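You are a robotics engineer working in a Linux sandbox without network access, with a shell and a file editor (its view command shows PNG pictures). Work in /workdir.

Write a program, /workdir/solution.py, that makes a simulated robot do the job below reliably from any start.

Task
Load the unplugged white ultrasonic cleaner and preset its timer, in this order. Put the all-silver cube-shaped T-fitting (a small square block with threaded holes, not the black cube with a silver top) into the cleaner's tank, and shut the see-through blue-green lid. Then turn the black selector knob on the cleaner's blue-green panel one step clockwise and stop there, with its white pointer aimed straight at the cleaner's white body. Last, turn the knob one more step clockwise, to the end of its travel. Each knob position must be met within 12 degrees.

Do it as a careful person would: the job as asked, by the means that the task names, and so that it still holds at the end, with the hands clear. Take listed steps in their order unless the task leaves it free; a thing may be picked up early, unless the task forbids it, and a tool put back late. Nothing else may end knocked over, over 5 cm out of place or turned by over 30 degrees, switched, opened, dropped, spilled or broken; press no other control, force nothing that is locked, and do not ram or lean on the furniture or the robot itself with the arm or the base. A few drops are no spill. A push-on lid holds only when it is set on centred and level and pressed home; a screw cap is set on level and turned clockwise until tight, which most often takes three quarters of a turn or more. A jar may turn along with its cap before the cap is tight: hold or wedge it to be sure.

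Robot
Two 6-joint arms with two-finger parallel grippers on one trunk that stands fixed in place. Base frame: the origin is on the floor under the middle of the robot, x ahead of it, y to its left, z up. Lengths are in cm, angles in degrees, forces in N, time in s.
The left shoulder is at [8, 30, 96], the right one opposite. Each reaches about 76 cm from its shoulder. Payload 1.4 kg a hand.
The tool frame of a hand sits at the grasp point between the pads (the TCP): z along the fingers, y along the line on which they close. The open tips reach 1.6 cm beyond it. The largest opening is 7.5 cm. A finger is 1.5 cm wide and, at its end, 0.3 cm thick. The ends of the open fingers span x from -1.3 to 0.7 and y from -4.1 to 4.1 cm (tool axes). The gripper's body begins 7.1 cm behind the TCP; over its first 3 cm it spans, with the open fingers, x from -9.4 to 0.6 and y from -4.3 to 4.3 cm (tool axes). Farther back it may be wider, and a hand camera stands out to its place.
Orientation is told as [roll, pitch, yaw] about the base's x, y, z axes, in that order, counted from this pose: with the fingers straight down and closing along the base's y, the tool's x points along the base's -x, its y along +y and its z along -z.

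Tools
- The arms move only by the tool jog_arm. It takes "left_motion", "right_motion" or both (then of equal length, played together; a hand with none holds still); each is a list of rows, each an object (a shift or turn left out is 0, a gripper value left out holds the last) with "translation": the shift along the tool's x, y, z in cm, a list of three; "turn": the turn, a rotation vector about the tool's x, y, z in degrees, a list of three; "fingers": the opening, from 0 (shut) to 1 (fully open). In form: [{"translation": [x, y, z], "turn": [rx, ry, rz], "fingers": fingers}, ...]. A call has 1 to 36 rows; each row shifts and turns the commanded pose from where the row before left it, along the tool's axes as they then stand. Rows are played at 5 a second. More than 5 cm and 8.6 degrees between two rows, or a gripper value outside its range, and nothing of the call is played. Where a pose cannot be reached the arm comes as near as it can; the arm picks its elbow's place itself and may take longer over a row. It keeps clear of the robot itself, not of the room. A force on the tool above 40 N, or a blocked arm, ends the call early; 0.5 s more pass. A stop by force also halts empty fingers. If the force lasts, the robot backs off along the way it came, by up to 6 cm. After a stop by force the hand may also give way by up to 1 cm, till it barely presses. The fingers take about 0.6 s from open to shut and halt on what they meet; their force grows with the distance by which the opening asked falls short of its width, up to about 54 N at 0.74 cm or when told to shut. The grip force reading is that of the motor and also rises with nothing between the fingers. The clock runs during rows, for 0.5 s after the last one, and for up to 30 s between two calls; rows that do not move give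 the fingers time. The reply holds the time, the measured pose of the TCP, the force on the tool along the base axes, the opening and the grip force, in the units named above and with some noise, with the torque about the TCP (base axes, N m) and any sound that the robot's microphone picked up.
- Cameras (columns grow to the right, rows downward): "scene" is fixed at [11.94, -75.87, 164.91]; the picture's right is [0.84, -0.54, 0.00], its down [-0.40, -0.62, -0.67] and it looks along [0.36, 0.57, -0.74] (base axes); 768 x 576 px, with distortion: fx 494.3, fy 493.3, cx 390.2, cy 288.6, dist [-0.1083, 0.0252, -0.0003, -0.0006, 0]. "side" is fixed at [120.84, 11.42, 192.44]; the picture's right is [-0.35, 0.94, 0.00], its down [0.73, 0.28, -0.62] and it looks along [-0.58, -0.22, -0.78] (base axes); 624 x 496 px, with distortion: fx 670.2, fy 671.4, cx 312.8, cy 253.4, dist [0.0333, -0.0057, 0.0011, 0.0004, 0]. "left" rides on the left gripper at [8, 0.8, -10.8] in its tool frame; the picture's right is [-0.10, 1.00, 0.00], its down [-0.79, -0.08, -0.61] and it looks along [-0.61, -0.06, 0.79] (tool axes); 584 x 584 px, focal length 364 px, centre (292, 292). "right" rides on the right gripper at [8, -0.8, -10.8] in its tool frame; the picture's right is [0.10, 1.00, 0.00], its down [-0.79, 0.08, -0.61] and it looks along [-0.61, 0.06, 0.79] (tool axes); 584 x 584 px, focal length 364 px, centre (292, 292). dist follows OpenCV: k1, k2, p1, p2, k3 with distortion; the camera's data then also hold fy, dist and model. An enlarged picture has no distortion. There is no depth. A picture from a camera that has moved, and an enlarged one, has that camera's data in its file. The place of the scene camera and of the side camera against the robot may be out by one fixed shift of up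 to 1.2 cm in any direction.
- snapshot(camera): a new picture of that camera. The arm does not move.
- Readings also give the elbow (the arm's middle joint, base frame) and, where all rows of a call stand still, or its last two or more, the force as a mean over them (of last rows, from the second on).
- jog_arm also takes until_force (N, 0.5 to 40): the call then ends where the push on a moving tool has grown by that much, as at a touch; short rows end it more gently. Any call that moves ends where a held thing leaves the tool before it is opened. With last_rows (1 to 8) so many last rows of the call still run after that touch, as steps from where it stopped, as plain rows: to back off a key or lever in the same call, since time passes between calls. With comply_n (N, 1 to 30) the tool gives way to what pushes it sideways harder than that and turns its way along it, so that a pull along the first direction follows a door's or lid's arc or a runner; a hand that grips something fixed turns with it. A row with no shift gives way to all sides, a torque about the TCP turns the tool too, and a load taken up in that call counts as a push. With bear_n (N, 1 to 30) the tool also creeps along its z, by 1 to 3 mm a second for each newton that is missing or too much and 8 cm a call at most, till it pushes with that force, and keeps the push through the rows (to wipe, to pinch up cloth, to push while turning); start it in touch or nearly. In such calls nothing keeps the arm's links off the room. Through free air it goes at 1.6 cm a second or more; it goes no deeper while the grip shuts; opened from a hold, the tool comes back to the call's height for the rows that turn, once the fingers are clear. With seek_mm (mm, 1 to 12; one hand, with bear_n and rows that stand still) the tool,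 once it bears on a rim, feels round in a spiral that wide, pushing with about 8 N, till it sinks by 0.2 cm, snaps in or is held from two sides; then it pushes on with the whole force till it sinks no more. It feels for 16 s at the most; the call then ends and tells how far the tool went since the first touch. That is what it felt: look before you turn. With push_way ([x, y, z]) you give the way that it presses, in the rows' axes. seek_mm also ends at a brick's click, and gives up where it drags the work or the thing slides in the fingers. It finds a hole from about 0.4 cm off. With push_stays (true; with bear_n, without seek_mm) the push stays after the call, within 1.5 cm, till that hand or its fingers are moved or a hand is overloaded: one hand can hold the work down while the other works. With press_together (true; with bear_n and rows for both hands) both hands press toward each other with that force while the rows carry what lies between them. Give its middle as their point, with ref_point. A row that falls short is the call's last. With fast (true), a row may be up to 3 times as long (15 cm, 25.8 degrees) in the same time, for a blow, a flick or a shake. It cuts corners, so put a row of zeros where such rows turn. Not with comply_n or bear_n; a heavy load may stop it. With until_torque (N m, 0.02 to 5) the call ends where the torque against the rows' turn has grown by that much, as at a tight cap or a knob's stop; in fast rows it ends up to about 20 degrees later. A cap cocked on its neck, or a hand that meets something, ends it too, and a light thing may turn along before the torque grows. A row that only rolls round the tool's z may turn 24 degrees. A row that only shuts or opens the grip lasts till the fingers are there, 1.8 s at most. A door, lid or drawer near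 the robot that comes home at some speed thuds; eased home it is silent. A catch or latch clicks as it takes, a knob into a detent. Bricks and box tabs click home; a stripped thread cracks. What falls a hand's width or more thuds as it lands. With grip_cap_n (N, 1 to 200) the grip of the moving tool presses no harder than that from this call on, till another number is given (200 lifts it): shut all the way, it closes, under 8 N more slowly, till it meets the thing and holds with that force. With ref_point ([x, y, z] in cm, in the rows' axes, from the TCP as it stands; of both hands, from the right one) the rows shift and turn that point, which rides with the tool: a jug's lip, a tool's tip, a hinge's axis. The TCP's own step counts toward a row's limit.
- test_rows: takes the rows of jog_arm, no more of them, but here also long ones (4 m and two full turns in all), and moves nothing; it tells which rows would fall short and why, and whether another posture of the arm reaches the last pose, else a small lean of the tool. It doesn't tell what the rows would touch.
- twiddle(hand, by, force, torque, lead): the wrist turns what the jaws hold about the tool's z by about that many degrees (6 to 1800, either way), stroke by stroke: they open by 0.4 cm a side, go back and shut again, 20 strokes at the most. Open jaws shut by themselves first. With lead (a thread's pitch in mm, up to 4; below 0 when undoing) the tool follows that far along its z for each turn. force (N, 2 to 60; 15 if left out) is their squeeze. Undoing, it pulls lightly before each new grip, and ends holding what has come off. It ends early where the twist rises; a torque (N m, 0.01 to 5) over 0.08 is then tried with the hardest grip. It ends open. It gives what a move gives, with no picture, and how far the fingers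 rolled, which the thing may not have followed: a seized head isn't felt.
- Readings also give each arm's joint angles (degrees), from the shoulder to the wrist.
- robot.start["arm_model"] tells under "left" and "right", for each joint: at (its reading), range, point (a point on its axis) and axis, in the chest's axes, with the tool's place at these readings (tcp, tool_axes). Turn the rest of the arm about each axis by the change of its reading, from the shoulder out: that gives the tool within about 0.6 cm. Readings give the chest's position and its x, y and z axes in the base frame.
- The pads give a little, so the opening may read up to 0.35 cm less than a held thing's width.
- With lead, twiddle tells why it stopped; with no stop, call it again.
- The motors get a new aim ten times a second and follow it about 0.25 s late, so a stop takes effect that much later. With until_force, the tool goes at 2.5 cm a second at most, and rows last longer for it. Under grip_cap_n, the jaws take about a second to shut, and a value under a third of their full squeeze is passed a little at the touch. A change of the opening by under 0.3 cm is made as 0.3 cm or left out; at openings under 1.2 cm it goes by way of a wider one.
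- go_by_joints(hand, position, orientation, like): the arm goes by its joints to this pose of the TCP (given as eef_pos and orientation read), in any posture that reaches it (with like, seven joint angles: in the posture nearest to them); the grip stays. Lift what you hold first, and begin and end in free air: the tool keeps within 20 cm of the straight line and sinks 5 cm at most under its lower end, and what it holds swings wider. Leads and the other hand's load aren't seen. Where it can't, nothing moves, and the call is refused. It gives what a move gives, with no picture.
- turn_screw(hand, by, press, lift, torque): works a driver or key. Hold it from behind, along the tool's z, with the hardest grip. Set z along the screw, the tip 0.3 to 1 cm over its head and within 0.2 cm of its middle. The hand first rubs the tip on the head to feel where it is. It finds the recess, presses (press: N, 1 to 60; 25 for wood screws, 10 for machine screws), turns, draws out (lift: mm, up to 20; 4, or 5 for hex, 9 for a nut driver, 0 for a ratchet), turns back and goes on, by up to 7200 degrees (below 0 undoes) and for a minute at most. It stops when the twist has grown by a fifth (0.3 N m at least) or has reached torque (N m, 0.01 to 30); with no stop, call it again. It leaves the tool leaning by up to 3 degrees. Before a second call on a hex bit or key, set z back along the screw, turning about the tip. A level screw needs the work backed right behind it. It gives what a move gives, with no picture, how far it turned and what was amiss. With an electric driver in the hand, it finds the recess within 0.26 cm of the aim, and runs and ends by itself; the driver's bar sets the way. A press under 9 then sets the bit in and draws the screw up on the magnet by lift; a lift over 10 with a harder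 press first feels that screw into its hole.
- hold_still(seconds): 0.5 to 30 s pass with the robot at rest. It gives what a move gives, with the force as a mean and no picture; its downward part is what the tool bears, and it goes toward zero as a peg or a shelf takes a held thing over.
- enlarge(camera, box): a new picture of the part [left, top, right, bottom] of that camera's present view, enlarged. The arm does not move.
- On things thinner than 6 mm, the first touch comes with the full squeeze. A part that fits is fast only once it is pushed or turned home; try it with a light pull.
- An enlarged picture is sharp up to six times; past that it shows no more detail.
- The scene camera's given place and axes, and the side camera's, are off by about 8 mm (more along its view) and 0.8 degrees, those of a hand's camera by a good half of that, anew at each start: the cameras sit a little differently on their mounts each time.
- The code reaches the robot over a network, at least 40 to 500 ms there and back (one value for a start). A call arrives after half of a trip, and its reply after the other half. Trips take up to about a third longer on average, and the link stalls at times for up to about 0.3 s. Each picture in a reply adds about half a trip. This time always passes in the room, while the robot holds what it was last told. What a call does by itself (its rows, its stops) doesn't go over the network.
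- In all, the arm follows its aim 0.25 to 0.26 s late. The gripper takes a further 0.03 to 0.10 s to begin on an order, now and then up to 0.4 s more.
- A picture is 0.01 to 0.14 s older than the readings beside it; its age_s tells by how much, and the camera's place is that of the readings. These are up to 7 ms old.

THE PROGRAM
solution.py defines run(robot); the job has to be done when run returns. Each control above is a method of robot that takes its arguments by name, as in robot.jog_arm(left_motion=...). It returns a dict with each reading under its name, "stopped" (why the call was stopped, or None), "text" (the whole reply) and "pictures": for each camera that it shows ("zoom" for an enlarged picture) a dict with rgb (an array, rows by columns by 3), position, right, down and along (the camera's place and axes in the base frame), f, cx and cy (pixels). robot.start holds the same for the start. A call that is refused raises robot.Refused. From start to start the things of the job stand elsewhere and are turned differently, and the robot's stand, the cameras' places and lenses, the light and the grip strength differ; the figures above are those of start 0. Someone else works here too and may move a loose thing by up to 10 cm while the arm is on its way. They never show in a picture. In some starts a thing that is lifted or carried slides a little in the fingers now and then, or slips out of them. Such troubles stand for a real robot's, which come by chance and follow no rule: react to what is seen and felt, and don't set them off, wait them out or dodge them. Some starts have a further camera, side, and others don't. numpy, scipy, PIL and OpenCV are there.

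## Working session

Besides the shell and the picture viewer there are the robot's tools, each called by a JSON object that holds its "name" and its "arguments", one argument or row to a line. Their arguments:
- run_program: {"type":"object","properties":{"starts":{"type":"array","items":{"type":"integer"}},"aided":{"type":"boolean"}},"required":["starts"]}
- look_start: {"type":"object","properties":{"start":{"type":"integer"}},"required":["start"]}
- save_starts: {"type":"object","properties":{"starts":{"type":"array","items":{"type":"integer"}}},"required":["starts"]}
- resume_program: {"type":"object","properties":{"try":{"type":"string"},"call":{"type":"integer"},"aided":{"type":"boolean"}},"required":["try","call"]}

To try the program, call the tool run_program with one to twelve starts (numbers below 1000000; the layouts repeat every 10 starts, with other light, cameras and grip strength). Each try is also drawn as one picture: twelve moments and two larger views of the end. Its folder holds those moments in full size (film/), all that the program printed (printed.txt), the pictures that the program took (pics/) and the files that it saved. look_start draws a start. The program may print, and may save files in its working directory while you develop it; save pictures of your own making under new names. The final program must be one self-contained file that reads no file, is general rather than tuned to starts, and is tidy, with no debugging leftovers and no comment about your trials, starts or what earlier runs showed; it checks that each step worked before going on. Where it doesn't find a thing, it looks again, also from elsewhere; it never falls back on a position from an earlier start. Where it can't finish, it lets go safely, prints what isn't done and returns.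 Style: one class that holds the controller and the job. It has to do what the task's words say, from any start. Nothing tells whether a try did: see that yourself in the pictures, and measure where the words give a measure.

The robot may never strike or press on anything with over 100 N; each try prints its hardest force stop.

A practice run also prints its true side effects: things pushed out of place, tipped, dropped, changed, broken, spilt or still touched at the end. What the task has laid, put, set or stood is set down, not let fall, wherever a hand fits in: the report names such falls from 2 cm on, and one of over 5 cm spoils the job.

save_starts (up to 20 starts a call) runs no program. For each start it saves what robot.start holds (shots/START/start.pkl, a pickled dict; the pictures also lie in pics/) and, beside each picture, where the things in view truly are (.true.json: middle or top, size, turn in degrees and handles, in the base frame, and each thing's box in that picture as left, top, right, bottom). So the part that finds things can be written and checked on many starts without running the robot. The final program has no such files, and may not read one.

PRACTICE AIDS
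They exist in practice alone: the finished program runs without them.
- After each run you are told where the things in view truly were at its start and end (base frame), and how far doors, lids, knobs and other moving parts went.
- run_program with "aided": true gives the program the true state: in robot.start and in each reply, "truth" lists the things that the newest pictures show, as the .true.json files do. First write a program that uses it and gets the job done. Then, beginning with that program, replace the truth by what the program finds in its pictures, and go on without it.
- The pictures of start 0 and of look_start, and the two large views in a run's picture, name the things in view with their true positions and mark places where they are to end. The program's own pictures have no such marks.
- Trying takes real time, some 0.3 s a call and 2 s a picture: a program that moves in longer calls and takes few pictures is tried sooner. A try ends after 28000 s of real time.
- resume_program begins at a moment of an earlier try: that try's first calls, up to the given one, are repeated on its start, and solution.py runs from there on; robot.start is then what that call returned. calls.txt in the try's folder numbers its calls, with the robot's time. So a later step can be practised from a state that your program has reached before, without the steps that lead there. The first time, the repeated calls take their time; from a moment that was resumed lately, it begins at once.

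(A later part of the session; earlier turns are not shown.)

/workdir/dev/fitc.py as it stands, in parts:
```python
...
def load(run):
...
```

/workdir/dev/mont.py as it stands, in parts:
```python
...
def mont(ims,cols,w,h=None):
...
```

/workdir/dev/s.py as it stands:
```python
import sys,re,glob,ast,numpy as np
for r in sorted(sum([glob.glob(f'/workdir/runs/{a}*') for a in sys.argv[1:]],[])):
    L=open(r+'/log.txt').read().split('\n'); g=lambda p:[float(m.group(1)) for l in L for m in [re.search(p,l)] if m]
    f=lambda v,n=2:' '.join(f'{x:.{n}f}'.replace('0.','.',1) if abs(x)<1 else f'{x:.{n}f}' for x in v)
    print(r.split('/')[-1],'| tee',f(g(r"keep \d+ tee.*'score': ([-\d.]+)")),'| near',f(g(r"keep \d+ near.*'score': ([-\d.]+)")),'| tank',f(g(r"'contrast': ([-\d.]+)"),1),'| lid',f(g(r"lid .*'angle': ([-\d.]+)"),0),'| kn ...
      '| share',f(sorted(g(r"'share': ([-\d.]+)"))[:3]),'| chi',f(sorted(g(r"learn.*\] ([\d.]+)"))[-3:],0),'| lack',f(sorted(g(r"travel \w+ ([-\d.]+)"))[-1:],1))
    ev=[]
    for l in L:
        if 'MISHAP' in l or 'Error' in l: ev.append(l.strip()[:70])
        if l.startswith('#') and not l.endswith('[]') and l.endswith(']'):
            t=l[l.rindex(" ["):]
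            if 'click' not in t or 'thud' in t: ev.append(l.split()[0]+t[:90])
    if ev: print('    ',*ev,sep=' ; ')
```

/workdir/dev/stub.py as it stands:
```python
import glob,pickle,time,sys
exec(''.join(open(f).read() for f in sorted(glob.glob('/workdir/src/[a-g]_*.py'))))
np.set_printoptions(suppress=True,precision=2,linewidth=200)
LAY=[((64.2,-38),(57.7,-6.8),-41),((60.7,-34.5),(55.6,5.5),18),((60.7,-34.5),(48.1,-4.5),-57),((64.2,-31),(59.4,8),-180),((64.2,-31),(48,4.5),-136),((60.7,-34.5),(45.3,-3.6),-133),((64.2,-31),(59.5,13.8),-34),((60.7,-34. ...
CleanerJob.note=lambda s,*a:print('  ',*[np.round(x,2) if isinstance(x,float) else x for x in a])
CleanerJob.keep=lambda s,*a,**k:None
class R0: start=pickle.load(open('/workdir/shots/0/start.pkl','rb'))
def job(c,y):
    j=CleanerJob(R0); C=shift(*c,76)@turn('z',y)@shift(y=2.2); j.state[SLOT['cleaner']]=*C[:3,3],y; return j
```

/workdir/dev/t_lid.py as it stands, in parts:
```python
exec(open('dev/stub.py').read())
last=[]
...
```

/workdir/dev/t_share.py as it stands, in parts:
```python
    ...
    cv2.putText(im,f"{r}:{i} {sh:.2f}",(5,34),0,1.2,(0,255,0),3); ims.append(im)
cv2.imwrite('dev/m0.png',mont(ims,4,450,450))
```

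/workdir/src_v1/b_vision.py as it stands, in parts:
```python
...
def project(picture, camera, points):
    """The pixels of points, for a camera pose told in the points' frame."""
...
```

{"name": "run_program", "arguments": {
  "starts": [20,23,24,25,27,28],
  "aided": true
}}

```text
start 20: the program ran to its end; ended at 1022 s after 954 calls; force stops 0; side effects: tee fitting was let fall 3 cm into its place; picture: runs/015_start20/film.png
truly, at the start (base frame, cm): tee fitting middle [64.2, -38.0, 77.0], turned -127.0 degrees; ultrasonic cleaner middle [57.7, -6.8, 81.4], turned -41.0 degrees; cleaner lid middle [65.0, 1.4, 93.7], turned to 105.0 degrees (shut 0.0, open 105.0); cleaner timer dial middle [50.3, -9.3, 81.9], turned to -50.0 degrees (shut -50.0, open 50.0); zip bag middle [37.3, -52.3, 76.4], turned -135.0 degrees; zip bag middle [39.5, -50.8, 76.5], turned -135.0 degrees; zip bag middle [43.5, -49.4, 76.6], turned -135.0 degrees; zip bag middle [40.7, -46.6, 76.6], turned -136.0 degrees; zip bag middle [42.2, -50.5, 77.0], turned -139.0 degrees; zip bag middle [45.3, -44.7, 76.4], turned -135.0 degrees; foil pouch middle [49.0, -66.0, 76.9], turned -136.0 degrees; fitting collar middle [51.2, -50.7, 77.6], turned 175.0 degrees; wide compression fitting middle [51.2, -50.7, 77.1], turned 175.0 degrees; foil pouch middle [52.6, -59.3, 77.0], turned -135.0 degrees; fitting collar middle [52.7, -48.4, 77.6], turned 30.0 degrees; fitting collar middle [46.7, -38.6, 77.6], turned -135.0 degrees
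truly, at the end (base frame, cm): tee fitting middle [64.2, -30.8, 77.0], turned -140.0 degrees; ultrasonic cleaner middle [57.7, -6.8, 81.4], turned -41.0 degrees; cleaner lid middle [65.0, 1.4, 93.7], turned to 105.0 degrees (shut 0.0, open 105.0); cleaner timer dial middle [50.3, -9.3, 81.9], turned to -50.0 degrees (shut -50.0, open 50.0); fitting collar middle [46.7, -38.6, 77.6], turned -135.0 degrees; zip bag middle [40.7, -46.6, 76.6], turned -136.0 degrees; barbed fitting middle [46.7, -38.6, 77.1], turned -135.0 degrees; fitting collar middle [48.1, -36.1, 77.4], turned -63.0 degrees; zip bag middle [42.2, -50.5, 77.0], turned -139.0 degrees; zip bag middle [45.3, -44.7, 76.4], turned -135.0 degrees; zip bag middle [39.5, -50.8, 76.5], turned -135.0 degrees; fitting collar middle [49.8, -37.9, 77.4], turned -35.0 degrees; hose fitting middle [48.1, -36.1, 76.9], turned -63.0 degrees; zip bag middle [43.5, -49.4, 76.6], turned -135.0 degrees; fitting collar middle [50.0, -34.0, 77.4], turned -61.0 degrees; zip bag middle [37.3, -52.3, 76.4], turned -135.0 degrees
truly, parts that move: cleaner lid turns from 0 (shut) to 105 (open) degrees: 105 at the start, 105 to 105 on the way, 105 at the end; cleaner timer dial turns from -50 (shut) to 50 (open) degrees: -50 at the start, -50 to -50 on the way, -50 at the end; cleaner start button slides from 0 (shut) to 2 (open) mm: -0 at the start, -0 to -0 on the way, -0 at the end; elbow fitting swivel turns from 0 (shut) to 360 (open) degrees: -0 at the start, -0 to -0 on the way, -0 at the end; elbow fitting swivel turns from 0 (shut) to 360 (open) degrees: -0 at the start, -0 to -0 on the way, -0 at the end; elbow fitting swivel turns from 0 (shut) to 360 (open) degrees: -0 at the start, -0 to -0 on the way, -0 at the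 end; angled fitting swivel turns from 0 (shut) to 360 (open) degrees: 0 at the start, 0 to 0 on the way, 0 at the end; angled fitting swivel turns from 0 (shut) to 360 (open) degrees: 0 at the start, 0 to 0 on the way, 0 at the end
Not done: putting the fitting into the tank, shutting the lid, turning the knob one step, turning the knob to its end

start 23: the program ran to its end; ended at 338 s after 204 calls; force stops 0; side effects: none; picture: runs/015_start23/film.png
truly, at the start (base frame, cm): tee fitting middle [64.2, -31.0, 77.0], turned -127.0 degrees; ultrasonic cleaner middle [59.4, 8.0, 81.5], turned -180.0 degrees; cleaner lid middle [59.4, -3.0, 93.7], turned to 105.0 degrees (shut 0.0, open 105.0); cleaner timer dial middle [63.4, 14.8, 82.0], turned to -50.0 degrees (shut -50.0, open 50.0); fitting collar middle [46.7, -31.6, 77.6], turned -135.0 degrees; barbed fitting middle [46.7, -31.6, 77.1], turned -135.0 degrees; fitting collar middle [48.1, -29.0, 77.4], turned -63.0 degrees; hose fitting middle [48.1, -29.0, 76.9], turned -63.0 degrees; zip bag middle [45.3, -37.7, 76.4], turned -135.0 degrees; fitting collar middle [49.8, -30.8, 77.4], turned -35.0 degrees; zip bag middle [40.7, -39.5, 76.6], turned -136.0 degrees; fitting collar middle [50.0, -27.0, 77.4], turned -61.0 degrees; hose fitting middle [49.8, -30.8, 76.9], turned -35.0 degrees; zip bag middle [42.2, -43.5, 77.0], turned -139.0 degrees; hose fitting middle [50.0, -27.0, 76.9], turned -61.0 degrees; fitting collar middle [51.6, -28.7, 77.4], turned -33.0 degrees
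truly, at the end (base frame, cm): tee fitting middle [59.6, 5.8, 82.2], turned 0.0 degrees; ultrasonic cleaner middle [59.4, 8.0, 81.5], turned -180.0 degrees; cleaner lid middle [59.4, 5.9, 87.3], turned to -0.0 degrees (shut 0.0, open 105.0); cleaner timer dial middle [63.4, 14.8, 82.0], turned to 50.0 degrees (shut -50.0, open 50.0); zip bag middle [40.7, -39.5, 76.6], turned -136.0 degrees; zip bag middle [42.2, -43.5, 77.0], turned -139.0 degrees; zip bag middle [39.5, -43.7, 76.5], turned -135.0 degrees; zip bag middle [43.5, -42.3, 76.6], turned -135.0 degrees; zip bag middle [37.3, -45.2, 76.4], turned -135.0 degrees; zip bag middle [45.3, -37.7, 76.4], turned -135.0 degrees; fitting collar middle [46.7, -31.6, 77.6], turned -135.0 degrees; barbed fitting middle [46.7, -31.6, 77.1], turned -135.0 degrees; fitting collar middle [48.1, -29.0, 77.4], turned -63.0 degrees; fitting collar middle [49.8, -30.8, 77.4], turned -35.0 degrees; fitting collar middle [51.2, -43.6, 77.6], turned 175.0 degrees; hose fitting middle [48.1, -29.0, 76.9], turned -63.0 degrees
truly, parts that move: cleaner lid turns from 0 (shut) to 105 (open) degrees: 105 at the start, -0 to 105 on the way, -0 at the end; cleaner timer dial turns from -50 (shut) to 50 (open) degrees: -50 at the start, -50 to 50 on the way, 50 at the end; cleaner start button slides from 0 (shut) to 2 (open) mm: -0 at the start, -0 to -0 on the way, -0 at the end; elbow fitting swivel turns from 0 (shut) to 360 (open) degrees: -0 at the start, -0 to -0 on the way, -0 at the end; elbow fitting swivel turns from 0 (shut) to 360 (open) degrees: -0 at the start, -0 to -0 on the way, -0 at the end; elbow fitting swivel turns from 0 (shut) to 360 (open) degrees: -0 at the start, -0 to -0 on the way, -0 at the end; angled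 fitting swivel turns from 0 (shut) to 360 (open) degrees: 0 at the start, 0 to 0 on the way, 0 at the end; angled fitting swivel turns from 0 (shut) to 360 (open) degrees: 0 at the start, 0 to 0 on the way, 0 at the end
The fitting is in the tank, the lid is shut and the timer is set.

start 24: the program ran to its end; ended at 193 s after 120 calls; force stops 0; side effects: offset adapter was pushed out of place; tee block was dropped, not set down; tee fitting was let fall 22 cm into its place; picture: runs/015_start24/film.png
truly, at the start (base frame, cm): tee fitting middle [64.2, -31.0, 77.0], turned -127.0 degrees; ultrasonic cleaner middle [48.0, 4.5, 81.4], turned -136.0 degrees; cleaner lid middle [55.6, -3.4, 93.7], turned to 105.0 degrees (shut 0.0, open 105.0); cleaner timer dial middle [46.1, 12.1, 81.9], turned to -50.0 degrees (shut -50.0, open 50.0); fitting collar middle [46.7, -31.6, 77.6], turned -135.0 degrees; barbed fitting middle [46.7, -31.6, 77.1], turned -135.0 degrees; fitting collar middle [48.1, -29.0, 77.4], turned -63.0 degrees; hose fitting middle [48.1, -29.0, 76.9], turned -63.0 degrees; zip bag middle [45.3, -37.7, 76.4], turned -135.0 degrees; zip bag middle [40.7, -39.5, 76.6], turned -136.0 degrees; fitting collar middle [49.8, -30.8, 77.4], turned -35.0 degrees; fitting collar middle [50.0, -27.0, 77.4], turned -61.0 degrees; hose fitting middle [49.8, -30.8, 76.9], turned -35.0 degrees; zip bag middle [42.2, -43.5, 77.0], turned -139.0 degrees; hose fitting middle [50.0, -27.0, 76.9], turned -61.0 degrees; fitting collar middle [51.6, -28.7, 77.4], turned -33.0 degrees
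truly, at the end (base frame, cm): tee fitting middle [64.6, -11.6, 77.2], turned -77.0 degrees; ultrasonic cleaner middle [48.0, 4.5, 81.4], turned -136.0 degrees; cleaner lid middle [49.5, 2.9, 87.3], turned to -0.0 degrees (shut 0.0, open 105.0); cleaner timer dial middle [46.1, 12.1, 81.9], turned to 50.0 degrees (shut -50.0, open 50.0); zip bag middle [40.7, -39.5, 76.6], turned -136.0 degrees; zip bag middle [39.5, -43.7, 76.5], turned -135.0 degrees; zip bag middle [42.2, -43.5, 77.0], turned -139.0 degrees; zip bag middle [37.3, -45.2, 76.4], turned -135.0 degrees; zip bag middle [43.5, -42.3, 76.6], turned -135.0 degrees; zip bag middle [45.3, -37.7, 76.4], turned -135.0 degrees; fitting collar middle [46.7, -31.6, 77.6], turned -135.0 degrees; fitting collar middle [48.1, -29.0, 77.4], turned -63.0 degrees; fitting collar middle [49.8, -30.8, 77.4], turned -35.0 degrees; hose fitting middle [48.1, -29.0, 76.9], turned -63.0 degrees; fitting collar middle [51.2, -43.6, 77.6], turned 175.0 degrees; fitting collar middle [52.7, -41.4, 77.6], turned 30.0 degrees
truly, parts that move: cleaner lid turns from 0 (shut) to 105 (open) degrees: 105 at the start, -0 to 105 on the way, -0 at the end; cleaner timer dial turns from -50 (shut) to 50 (open) degrees: -50 at the start, -50 to 50 on the way, 50 at the end; cleaner start button slides from 0 (shut) to 2 (open) mm: -0 at the start, -0 to -0 on the way, -0 at the end; elbow fitting swivel turns from 0 (shut) to 360 (open) degrees: -0 at the start, -0 to -0 on the way, -0 at the end; elbow fitting swivel turns from 0 (shut) to 360 (open) degrees: -0 at the start, -0 to -0 on the way, -0 at the end; elbow fitting swivel turns from 0 (shut) to 360 (open) degrees: -0 at the start, -0 to -0 on the way, -0 at the end; elbow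 fitting swivel turns from 0 (shut) to 360 (open) degrees: -0 at the start, -0 to -0 on the way, -0 at the end; angled fitting swivel turns from 0 (shut) to 360 (open) degrees: 0 at the start, 0 to 0 on the way, 0 at the end
The fitting is in the tank, the lid is shut and the timer is set.

start 25: the program ran to its end; ended at 157 s after 92 calls; force stops 0; side effects: tee block was dropped, not set down; tee fitting was let fall 19 cm into its place; picture: runs/015_start25/film.png
truly, at the start (base frame, cm): tee fitting middle [60.7, -34.5, 77.0], turned -127.0 degrees; ultrasonic cleaner middle [45.3, -3.6, 81.4], turned -133.0 degrees; cleaner lid middle [53.4, -11.0, 93.7], turned to 105.0 degrees (shut 0.0, open 105.0); cleaner timer dial middle [43.1, 4.0, 81.9], turned to -50.0 degrees (shut -50.0, open 50.0); zip bag middle [33.8, -48.7, 76.4], turned -135.0 degrees; zip bag middle [35.9, -47.3, 76.5], turned -135.0 degrees; zip bag middle [40.0, -45.9, 76.6], turned -135.0 degrees; zip bag middle [37.1, -43.0, 76.6], turned -136.0 degrees; zip bag middle [38.7, -47.0, 77.0], turned -139.0 degrees; foil pouch middle [45.5, -62.5, 76.9], turned -136.0 degrees; zip bag middle [41.8, -41.2, 76.4], turned -135.0 degrees; foil pouch middle [49.1, -55.8, 77.0], turned -135.0 degrees; fitting collar middle [47.7, -47.1, 77.6], turned 175.0 degrees; wide compression fitting middle [47.7, -47.1, 77.1], turned 175.0 degrees; foil pouch middle [51.0, -63.1, 77.0], turned -136.0 degrees; foil pouch middle [54.3, -55.0, 78.1], turned -134.0 degrees
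truly, at the end (base frame, cm): tee fitting middle [49.3, -16.9, 77.2], turned 165.0 degrees; ultrasonic cleaner middle [45.3, -3.6, 81.4], turned -133.0 degrees; cleaner lid middle [53.4, -11.0, 93.7], turned to 105.0 degrees (shut 0.0, open 105.0); cleaner timer dial middle [43.1, 4.0, 81.9], turned to -50.0 degrees (shut -50.0, open 50.0); fitting collar middle [43.1, -35.1, 77.6], turned -135.0 degrees; zip bag middle [37.1, -43.0, 76.6], turned -136.0 degrees; zip bag middle [38.7, -47.0, 77.0], turned -139.0 degrees; barbed fitting middle [43.1, -35.1, 77.1], turned -135.0 degrees; fitting collar middle [44.6, -32.5, 77.4], turned -63.0 degrees; zip bag middle [41.8, -41.2, 76.4], turned -135.0 degrees; fitting collar middle [46.2, -34.3, 77.4], turned -35.0 degrees; zip bag middle [35.9, -47.3, 76.5], turned -135.0 degrees; zip bag middle [40.0, -45.9, 76.6], turned -135.0 degrees; hose fitting middle [44.6, -32.5, 76.9], turned -63.0 degrees; hose fitting middle [46.2, -34.3, 76.9], turned -35.0 degrees; fitting collar middle [46.5, -30.5, 77.4], turned -61.0 degrees
truly, parts that move: cleaner lid turns from 0 (shut) to 105 (open) degrees: 105 at the start, 105 to 105 on the way, 105 at the end; cleaner timer dial turns from -50 (shut) to 50 (open) degrees: -50 at the start, -50 to -50 on the way, -50 at the end; cleaner start button slides from 0 (shut) to 2 (open) mm: -0 at the start, -0 to -0 on the way, -0 at the end; elbow fitting swivel turns from 0 (shut) to 360 (open) degrees: -0 at the start, -0 to -0 on the way, -0 at the end; elbow fitting swivel turns from 0 (shut) to 360 (open) degrees: -0 at the start, -0 to -0 on the way, -0 at the end; elbow fitting swivel turns from 0 (shut) to 360 (open) degrees: -0 at the start, -0 to -0 on the way, -0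 at the end; angled fitting swivel turns from 0 (shut) to 360 (open) degrees: 0 at the start, 0 to 0 on the way, 0 at the end; angled fitting swivel turns from 0 (shut) to 360 (open) degrees: 0 at the start, 0 to 0 on the way, 0 at the end
Not done: putting the fitting into the tank, shutting the lid, turning the knob one step, turning the knob to its end

start 27: the program ran to its end; ended at 259 s after 154 calls; force stops 0; side effects: offset adapter was pushed out of place; tee block was dropped, not set down; tee fitting was let fall 9 cm into its place; picture: runs/015_start27/film.png
truly, at the start (base frame, cm): tee fitting middle [60.7, -34.5, 77.0], turned -127.0 degrees; ultrasonic cleaner middle [53.2, -1.1, 81.4], turned -111.0 degrees; cleaner lid middle [63.4, -5.1, 93.7], turned to 105.0 degrees (shut 0.0, open 105.0); cleaner timer dial middle [48.3, 5.1, 81.9], turned to -50.0 degrees (shut -50.0, open 50.0); zip bag middle [33.8, -48.7, 76.4], turned -135.0 degrees; zip bag middle [35.9, -47.3, 76.5], turned -135.0 degrees; zip bag middle [40.0, -45.9, 76.6], turned -135.0 degrees; zip bag middle [38.7, -47.0, 77.0], turned -139.0 degrees; zip bag middle [37.1, -43.0, 76.6], turned -136.0 degrees; foil pouch middle [45.5, -62.5, 76.9], turned -136.0 degrees; zip bag middle [41.8, -41.2, 76.4], turned -135.0 degrees; fitting collar middle [47.7, -47.1, 77.6], turned 175.0 degrees; foil pouch middle [49.1, -55.8, 77.0], turned -135.0 degrees; wide compression fitting middle [47.7, -47.1, 77.1], turned 175.0 degrees; fitting collar middle [49.2, -44.9, 77.6], turned 30.0 degrees; foil pouch middle [51.0, -63.1, 77.0], turned -136.0 degrees
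truly, at the end (base frame, cm): tee fitting middle [52.8, -22.4, 77.2], turned -139.0 degrees; ultrasonic cleaner middle [53.2, -1.1, 81.4], turned -111.0 degrees; cleaner lid middle [55.2, -1.8, 87.3], turned to -0.0 degrees (shut 0.0, open 105.0); cleaner timer dial middle [48.3, 5.1, 81.9], turned to 50.0 degrees (shut -50.0, open 50.0); fitting collar middle [43.1, -35.1, 77.6], turned -135.0 degrees; zip bag middle [37.1, -43.0, 76.6], turned -136.0 degrees; zip bag middle [38.7, -47.0, 77.0], turned -139.0 degrees; barbed fitting middle [43.1, -35.1, 77.1], turned -135.0 degrees; zip bag middle [41.8, -41.2, 76.4], turned -135.0 degrees; fitting collar middle [44.6, -32.5, 77.4], turned -63.0 degrees; zip bag middle [35.9, -47.3, 76.5], turned -135.0 degrees; fitting collar middle [46.2, -34.3, 77.4], turned -35.0 degrees; zip bag middle [40.0, -45.9, 76.6], turned -135.0 degrees; hose fitting middle [44.6, -32.5, 76.9], turned -63.0 degrees; hose fitting middle [46.2, -34.3, 76.9], turned -35.0 degrees; fitting collar middle [46.5, -30.5, 77.4], turned -61.0 degrees
truly, parts that move: cleaner lid turns from 0 (shut) to 105 (open) degrees: 105 at the start, -0 to 105 on the way, -0 at the end; cleaner timer dial turns from -50 (shut) to 50 (open) degrees: -50 at the start, -50 to 50 on the way, 50 at the end; cleaner start button slides from 0 (shut) to 2 (open) mm: -0 at the start, -0 to -0 on the way, -0 at the end; elbow fitting swivel turns from 0 (shut) to 360 (open) degrees: -0 at the start, -0 to -0 on the way, -0 at the end; elbow fitting swivel turns from 0 (shut) to 360 (open) degrees: -0 at the start, -0 to -0 on the way, -0 at the end; elbow fitting swivel turns from 0 (shut) to 360 (open) degrees: -0 at the start, -0 to -0 on the way, -0 at the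 end; angled fitting swivel turns from 0 (shut) to 360 (open) degrees: 0 at the start, 0 to 0 on the way, 0 at the end; angled fitting swivel turns from 0 (shut) to 360 (open) degrees: 0 at the start, 0 to 0 on the way, 0 at the end
The fitting is in the tank, the lid is shut and the timer is set.

start 28: the program ran to its end; ended at 256 s after 145 calls; force stops 0; side effects: none; picture: runs/015_start28/film.png
truly, at the start (base frame, cm): tee fitting middle [67.8, -27.4, 77.0], turned -127.0 degrees; ultrasonic cleaner middle [59.4, 10.9, 81.4], turned -49.0 degrees; cleaner lid middle [67.7, 18.1, 93.7], turned to 105.0 degrees (shut 0.0, open 105.0); cleaner timer dial middle [51.7, 9.4, 81.9], turned to -50.0 degrees (shut -50.0, open 50.0); zip bag middle [44.2, -36.0, 76.6], turned -136.0 degrees; zip bag middle [45.8, -39.9, 77.0], turned -139.0 degrees; zip bag middle [43.0, -40.2, 76.5], turned -135.0 degrees; zip bag middle [48.9, -34.1, 76.4], turned -135.0 degrees; fitting collar middle [50.2, -28.0, 77.6], turned -135.0 degrees; barbed fitting middle [50.2, -28.0, 77.1], turned -135.0 degrees; zip bag middle [47.1, -38.8, 76.6], turned -135.0 degrees; fitting collar middle [51.6, -25.5, 77.4], turned -63.0 degrees; zip bag middle [40.9, -41.6, 76.4], turned -135.0 degrees; hose fitting middle [51.6, -25.5, 76.9], turned -63.0 degrees; fitting collar middle [53.3, -27.2, 77.4], turned -35.0 degrees; hose fitting middle [53.3, -27.2, 76.9], turned -35.0 degrees
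truly, at the end (base frame, cm): tee fitting middle [62.4, 13.8, 82.0], turned 27.0 degrees; ultrasonic cleaner middle [59.4, 10.9, 81.4], turned -49.0 degrees; cleaner lid middle [61.0, 12.3, 87.3], turned to -0.0 degrees (shut 0.0, open 105.0); cleaner timer dial middle [51.7, 9.4, 81.9], turned to 49.8 degrees (shut -50.0, open 50.0); zip bag middle [43.0, -40.2, 76.5], turned -135.0 degrees; zip bag middle [44.2, -36.0, 76.6], turned -136.0 degrees; zip bag middle [40.9, -41.6, 76.4], turned -135.0 degrees; zip bag middle [45.8, -39.9, 77.0], turned -139.0 degrees; zip bag middle [47.1, -38.8, 76.6], turned -135.0 degrees; zip bag middle [48.9, -34.1, 76.4], turned -135.0 degrees; fitting collar middle [50.2, -28.0, 77.6], turned -135.0 degrees; barbed fitting middle [50.2, -28.0, 77.1], turned -135.0 degrees; fitting collar middle [54.8, -40.1, 77.6], turned 175.0 degrees; fitting collar middle [51.6, -25.5, 77.4], turned -63.0 degrees; wide compression fitting middle [54.8, -40.1, 77.1], turned 175.0 degrees; fitting collar middle [56.2, -37.8, 77.6], turned 30.0 degrees
truly, parts that move: cleaner lid turns from 0 (shut) to 105 (open) degrees: 105 at the start, -0 to 105 on the way, -0 at the end; cleaner timer dial turns from -50 (shut) to 50 (open) degrees: -50 at the start, -50 to 50 on the way, 49.8 at the end; cleaner start button slides from 0 (shut) to 2 (open) mm: -0 at the start, -0 to -0 on the way, -0 at the end; elbow fitting swivel turns from 0 (shut) to 360 (open) degrees: -0 at the start, -0 to -0 on the way, -0 at the end; elbow fitting swivel turns from 0 (shut) to 360 (open) degrees: -0 at the start, -0 to -0 on the way, -0 at the end; elbow fitting swivel turns from 0 (shut) to 360 (open) degrees: -0 at the start, -0 to -0 on the way, -0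 at the end; angled fitting swivel turns from 0 (shut) to 360 (open) degrees: 0 at the start, 0 to 0 on the way, 0 at the end; angled fitting swivel turns from 0 (shut) to 360 (open) degrees: 0 at the start, 0 to 0 on the way, 0 at the end
The fitting is in the tank, the lid is shut and the timer is set.
```

```bash
cd /workdir && python3 dev/s.py 015 | cut -c1-260; for s in 20 24 25 27; do echo == $s; sed -n '/INJECT/,$p' runs/015_start$s/log.txt | grep -e leads -e "keep.* tee" -e "plan_pick" | head -4 | sed -e 's/\(\.[0-9][0-9]\)[0-9]*/\1/g' -e 's/  */ /g' | cut -c1-130; done; python3 - <<'E'
exec(open('dev/stub.py').read())
sys.path.insert(0,'dev'); from mont import mont
ims=[]
for s in (20,23,24,25,27,28):
    K=pickle.load(open(f'runs/015_start{s}/kept.pkl','rb')); i0=[i for i,k in enumerate(K) if k['kind']=='last'][0]
    T=[(i,k) for i,k in enumerate(K) if i>i0 and k['kind']=='tee']
    near=[(i,k) for i,k in T if norm(k['at'][:2]-k['truth']['tee fitting']['centre'][:2])<4][:1]
    acc=[(i,k) for i,k in T if k['score']>.84 and i not in [a for a,_ in near]][:1]
    for i,k in near+acc:
        im=k['picture']['rgb'][...,::-1].copy(); cv2.putText(im,f"{s}:{i} {k['score']:.2f} f{k['face']}",(5,34),0,1.3,(0,255,0),3)
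        cv2.circle(im,project(k['picture'],k['pose'],np.array(k['truth']['tee fitting']['centre'])).astype(int).tolist(),95,(0,0,255),2); ims.append(im)
cv2.imwrite('dev/m0.png',mont(ims,4,360,360))
E
```

```text
015_start20 | tee .91 .79 .66 .68 .76 .65 .68 .52 .52 .53 .67 .58 .60 .71 .69 .64 .79 .65 .68 .82 .63 .62 .74 .74 .68 .66 .64 .51 .50 .49 .53 .59 .54 .41 .59 .66 .62 .64 .47 .41 .76 .43 .37 .56 .41 .34 .82 .47 .40 .76 .53 .40 .54 .52 .44 .53 .52 .52 .55 .44 .5
     ; MISHAP injected slip ; MISHAP the fitting was not found ; MISHAP the fitting was not found ; MISHAP the fitting was not found ; MISHAP the fitting was not found ; MISHAP the fitting was not found ; MISHAP the fitting was not found
015_start23 | tee .94 .90 .89 | near .85 .69 .79 .62 .76 .62 | tank 1.6 | lid 0 | knob -50 -33 -17 -2 -1 16 33 50 | share .70 .70 .70 | chi 6 10 10 | lack .3
     ; MISHAP injected slip ; #112 ['heard: thud']
015_start24 | tee .92 .86 .86 .66 | near .88 .79 .79 .61 | tank 1.6 | lid 1 | knob -50 -1 -1 50 | share .62 .66 .69 | chi 10 14 29 | lack .2
     ; #34 ['heard: thud'] ; MISHAP injected slip ; #76 ['heard: thud']
015_start25 | tee .92 .79 .64 .61 .83 .68 .64 .64 .65 .67 .90 | near .84 .81 .86 .74 | tank  | lid  | knob  | share .74 .76 .78 | chi 1 1 2 | lack 3.5
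     ; #36 ['heard: thud'] ; MISHAP injected slip ; MISHAP the right arm finds no free way ; MISHAP the right arm finds no free way ; MISHAP the right arm finds no free way ; MISHAP the right arm finds no free way ; MISHAP the right arm finds no free way ; MIS
015_start27 | tee .92 .93 .83 .81 .65 .85 .78 .67 | near .85 .78 .85 .79 .82 .76 | tank 1.6 | lid 0 | knob -50 1 0 50 | share .64 .65 .68 | chi 9 15 22 | lack .2
     ; #35 ['stopped in row 6 (right hand): the held thing left the tool; the commanded pose is now  ; MISHAP the right arm was stopped (stopped in row 6 (right hand): the h ; MISHAP injected slip ; #109 ['heard: thud']
015_start28 | tee .93 .95 .93 | near .86 .82 .91 .84 .90 .85 | tank 2.0 | lid 0 | knob -50 -2 -1 50 | share .51 .58 .69 | chi 13 14 17 | lack .3
     ; MISHAP injected slip ; #108 ['heard: thud']
== 20
 keep 9 tee right {'score': 0.79, 'at': [64.35, -30.89, 76.06], 'face': 2, 'yaw': 40.0}
 keep 10 tee right {'score': 0.66, 'at': [63.05, -28.39, 76.06], 'face': 3, 'yaw': 110.0}
 keep 11 tee right {'score': 0.68, 'at': [71.05, -31.39, 76.06], 'face': 3, 'yaw': 125.0}
 leads (1.07, 64.0, -31.0) (0.97, 63.0, -28.0) (0.95, 66.0, -35.0) (0.95, 64.0, -29.0)
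== 24
 keep 9 tee right {'score': 0.86, 'at': [64.84, -12.21, 76.0], 'face': 3, 'yaw': 130.0}
 keep 10 tee right {'score': 0.86, 'at': [63.64, -22.71, 76.0], 'face': 3, 'yaw': 120.0}
 keep 11 tee right {'score': 0.66, 'at': [66.54, -28.61, 76.0], 'face': 3, 'yaw': 140.0}
 plan_pick right 0.64 3.23 [270. 30. 0.] [1.11 0.33]
== 25
 keep 9 tee right {'score': 0.79, 'at': [60.23, -26.1, 75.91], 'face': 3, 'yaw': 120.0}
 keep 10 tee right {'score': 0.63, 'at': [67.73, -28.7, 75.91], 'face': 3, 'yaw': 60.0}
 keep 11 tee right {'score': 0.61, 'at': [58.23, -28.6, 75.91], 'face': 3, 'yaw': 130.0}
 leads (1.05, 50.0, -17.0) (0.93, 63.0, -32.0) (0.88, 60.0, -26.0) (0.87, 94.0, -42.0)
== 27
 keep 14 tee right {'score': 0.82, 'at': [52.95, -22.49, 76.02], 'face': 3, 'yaw': 45.0}
 keep 15 tee right {'score': 0.81, 'at': [59.85, -25.89, 76.02], 'face': 3, 'yaw': 115.0}
 keep 16 tee right {'score': 0.64, 'at': [57.95, -28.29, 76.02], 'face': 3, 'yaw': 135.0}
 leads (1.05, 53.0, -23.0) (1.03, 52.0, -21.0) (0.88, 63.0, -32.0) (0.86, 60.0, -27.0)
```

View /workdir/dev/m0.png

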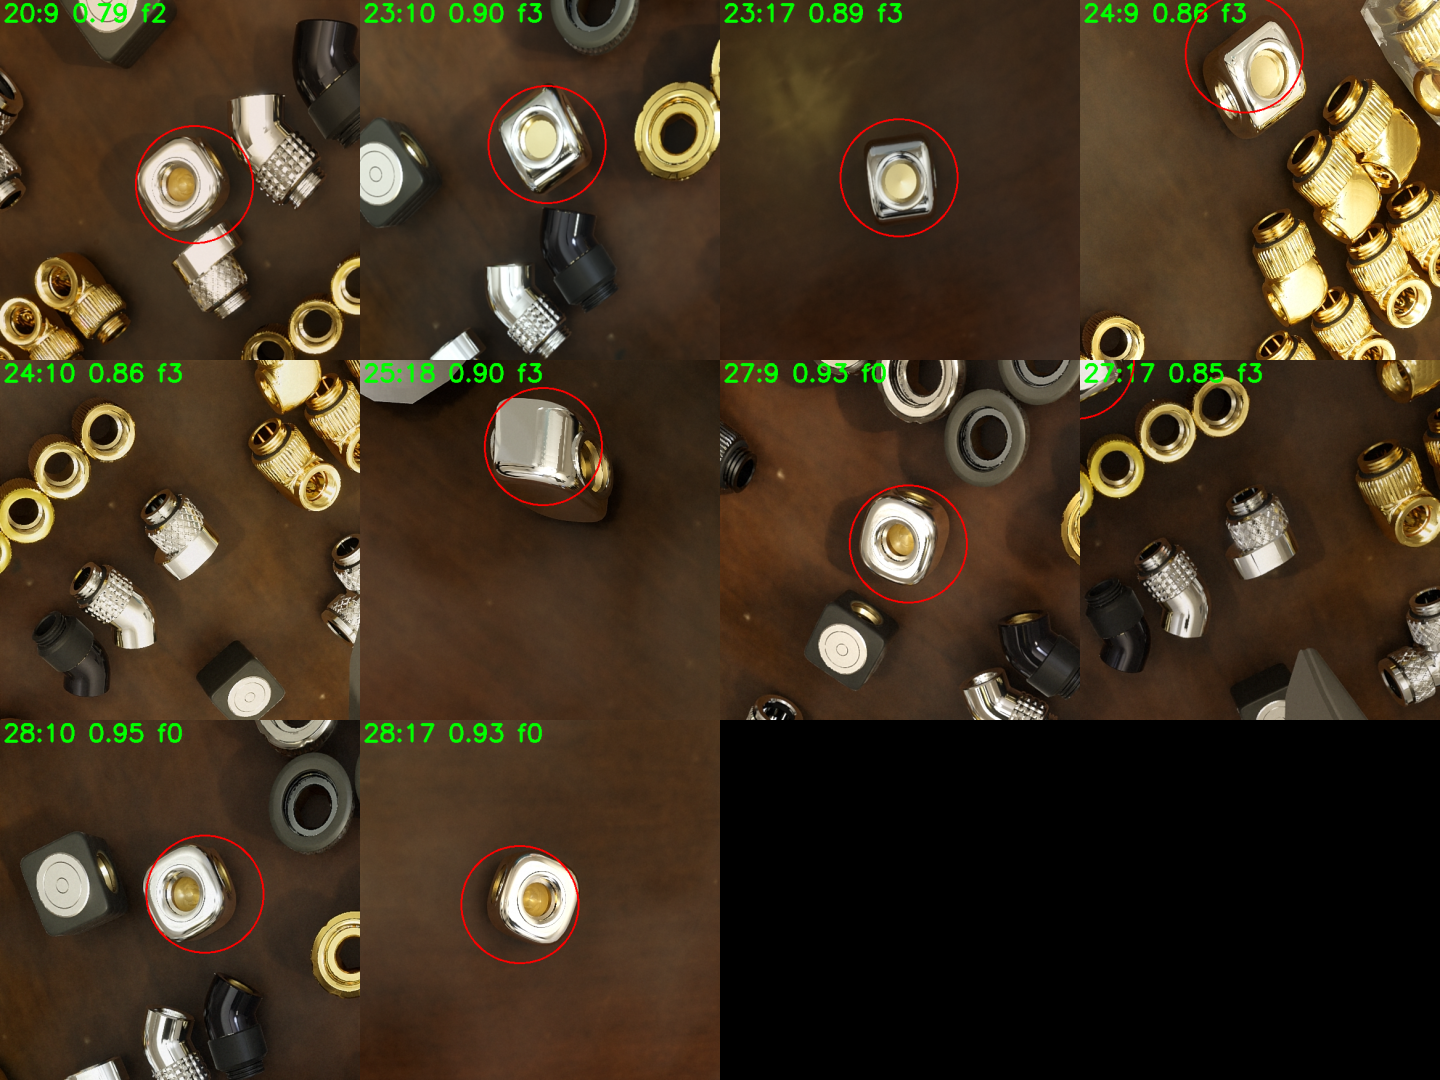

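```bash
cd /workdir; ls; ls src dev runs | head -120; wc -l src/*.py
```

```text
dev
pics
runs
shots
solution.py
src
src_v1
start0
dev:
G.pkl
b.sh
base.py
ed.py
ekf.py
ekf2.py
ekf3.py
ekf4.py
ekf5.py
err.py
err2.py
exp1.py
exp2.py
exp3.py
exp4.py
exp5.py
exp6.py
fitc.py
g.pkl
grip.py
hooks.py
kv.py
l.sh
m0.png
m1.png
model.py
mont.py
ov.py
plan0.py
plan1.py
plan2.py
rect.py
s.py
stub.py
summ.py
t_avg.py
t_bare.py
t_fp.py
t_knob.py
t_lid.py
t_p.py
t_rand.py
t_read.py
t_search.py
t_share.py
t_tee.py
t_tum.py
tv.py

runs:
002_start0
002_start1
002_start3
003_start0
004_start0
004_start3
004_start7
005_start2
006_start2
007_start2
008_start2
009_start2
010_start10
010_start11
010_start13
010_start14
010_start15
010_start16
010_start17
010_start18
010_start19
011_start16
011_start2
012_start14
012_start16
013_start10
013_start11
013_start12
013_start13
013_start15
013_start17
013_start18
013_start19
014_start20
014_start23
014_start24
014_start25
014_start27
014_start28
015_start20
015_start23
015_start24
015_start25
015_start27
015_start28

src:
a_geometry.py
b_vision.py
c_fitting.py
d_control.py
e_plans.py
f_finding.py
g_steps.py
  215 src/a_geometry.py
  272 src/b_vision.py
   67 src/c_fitting.py
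  347 src/d_control.py
   67 src/e_plans.py
  110 src/f_finding.py
  217 src/g_steps.py
 1295 total
```

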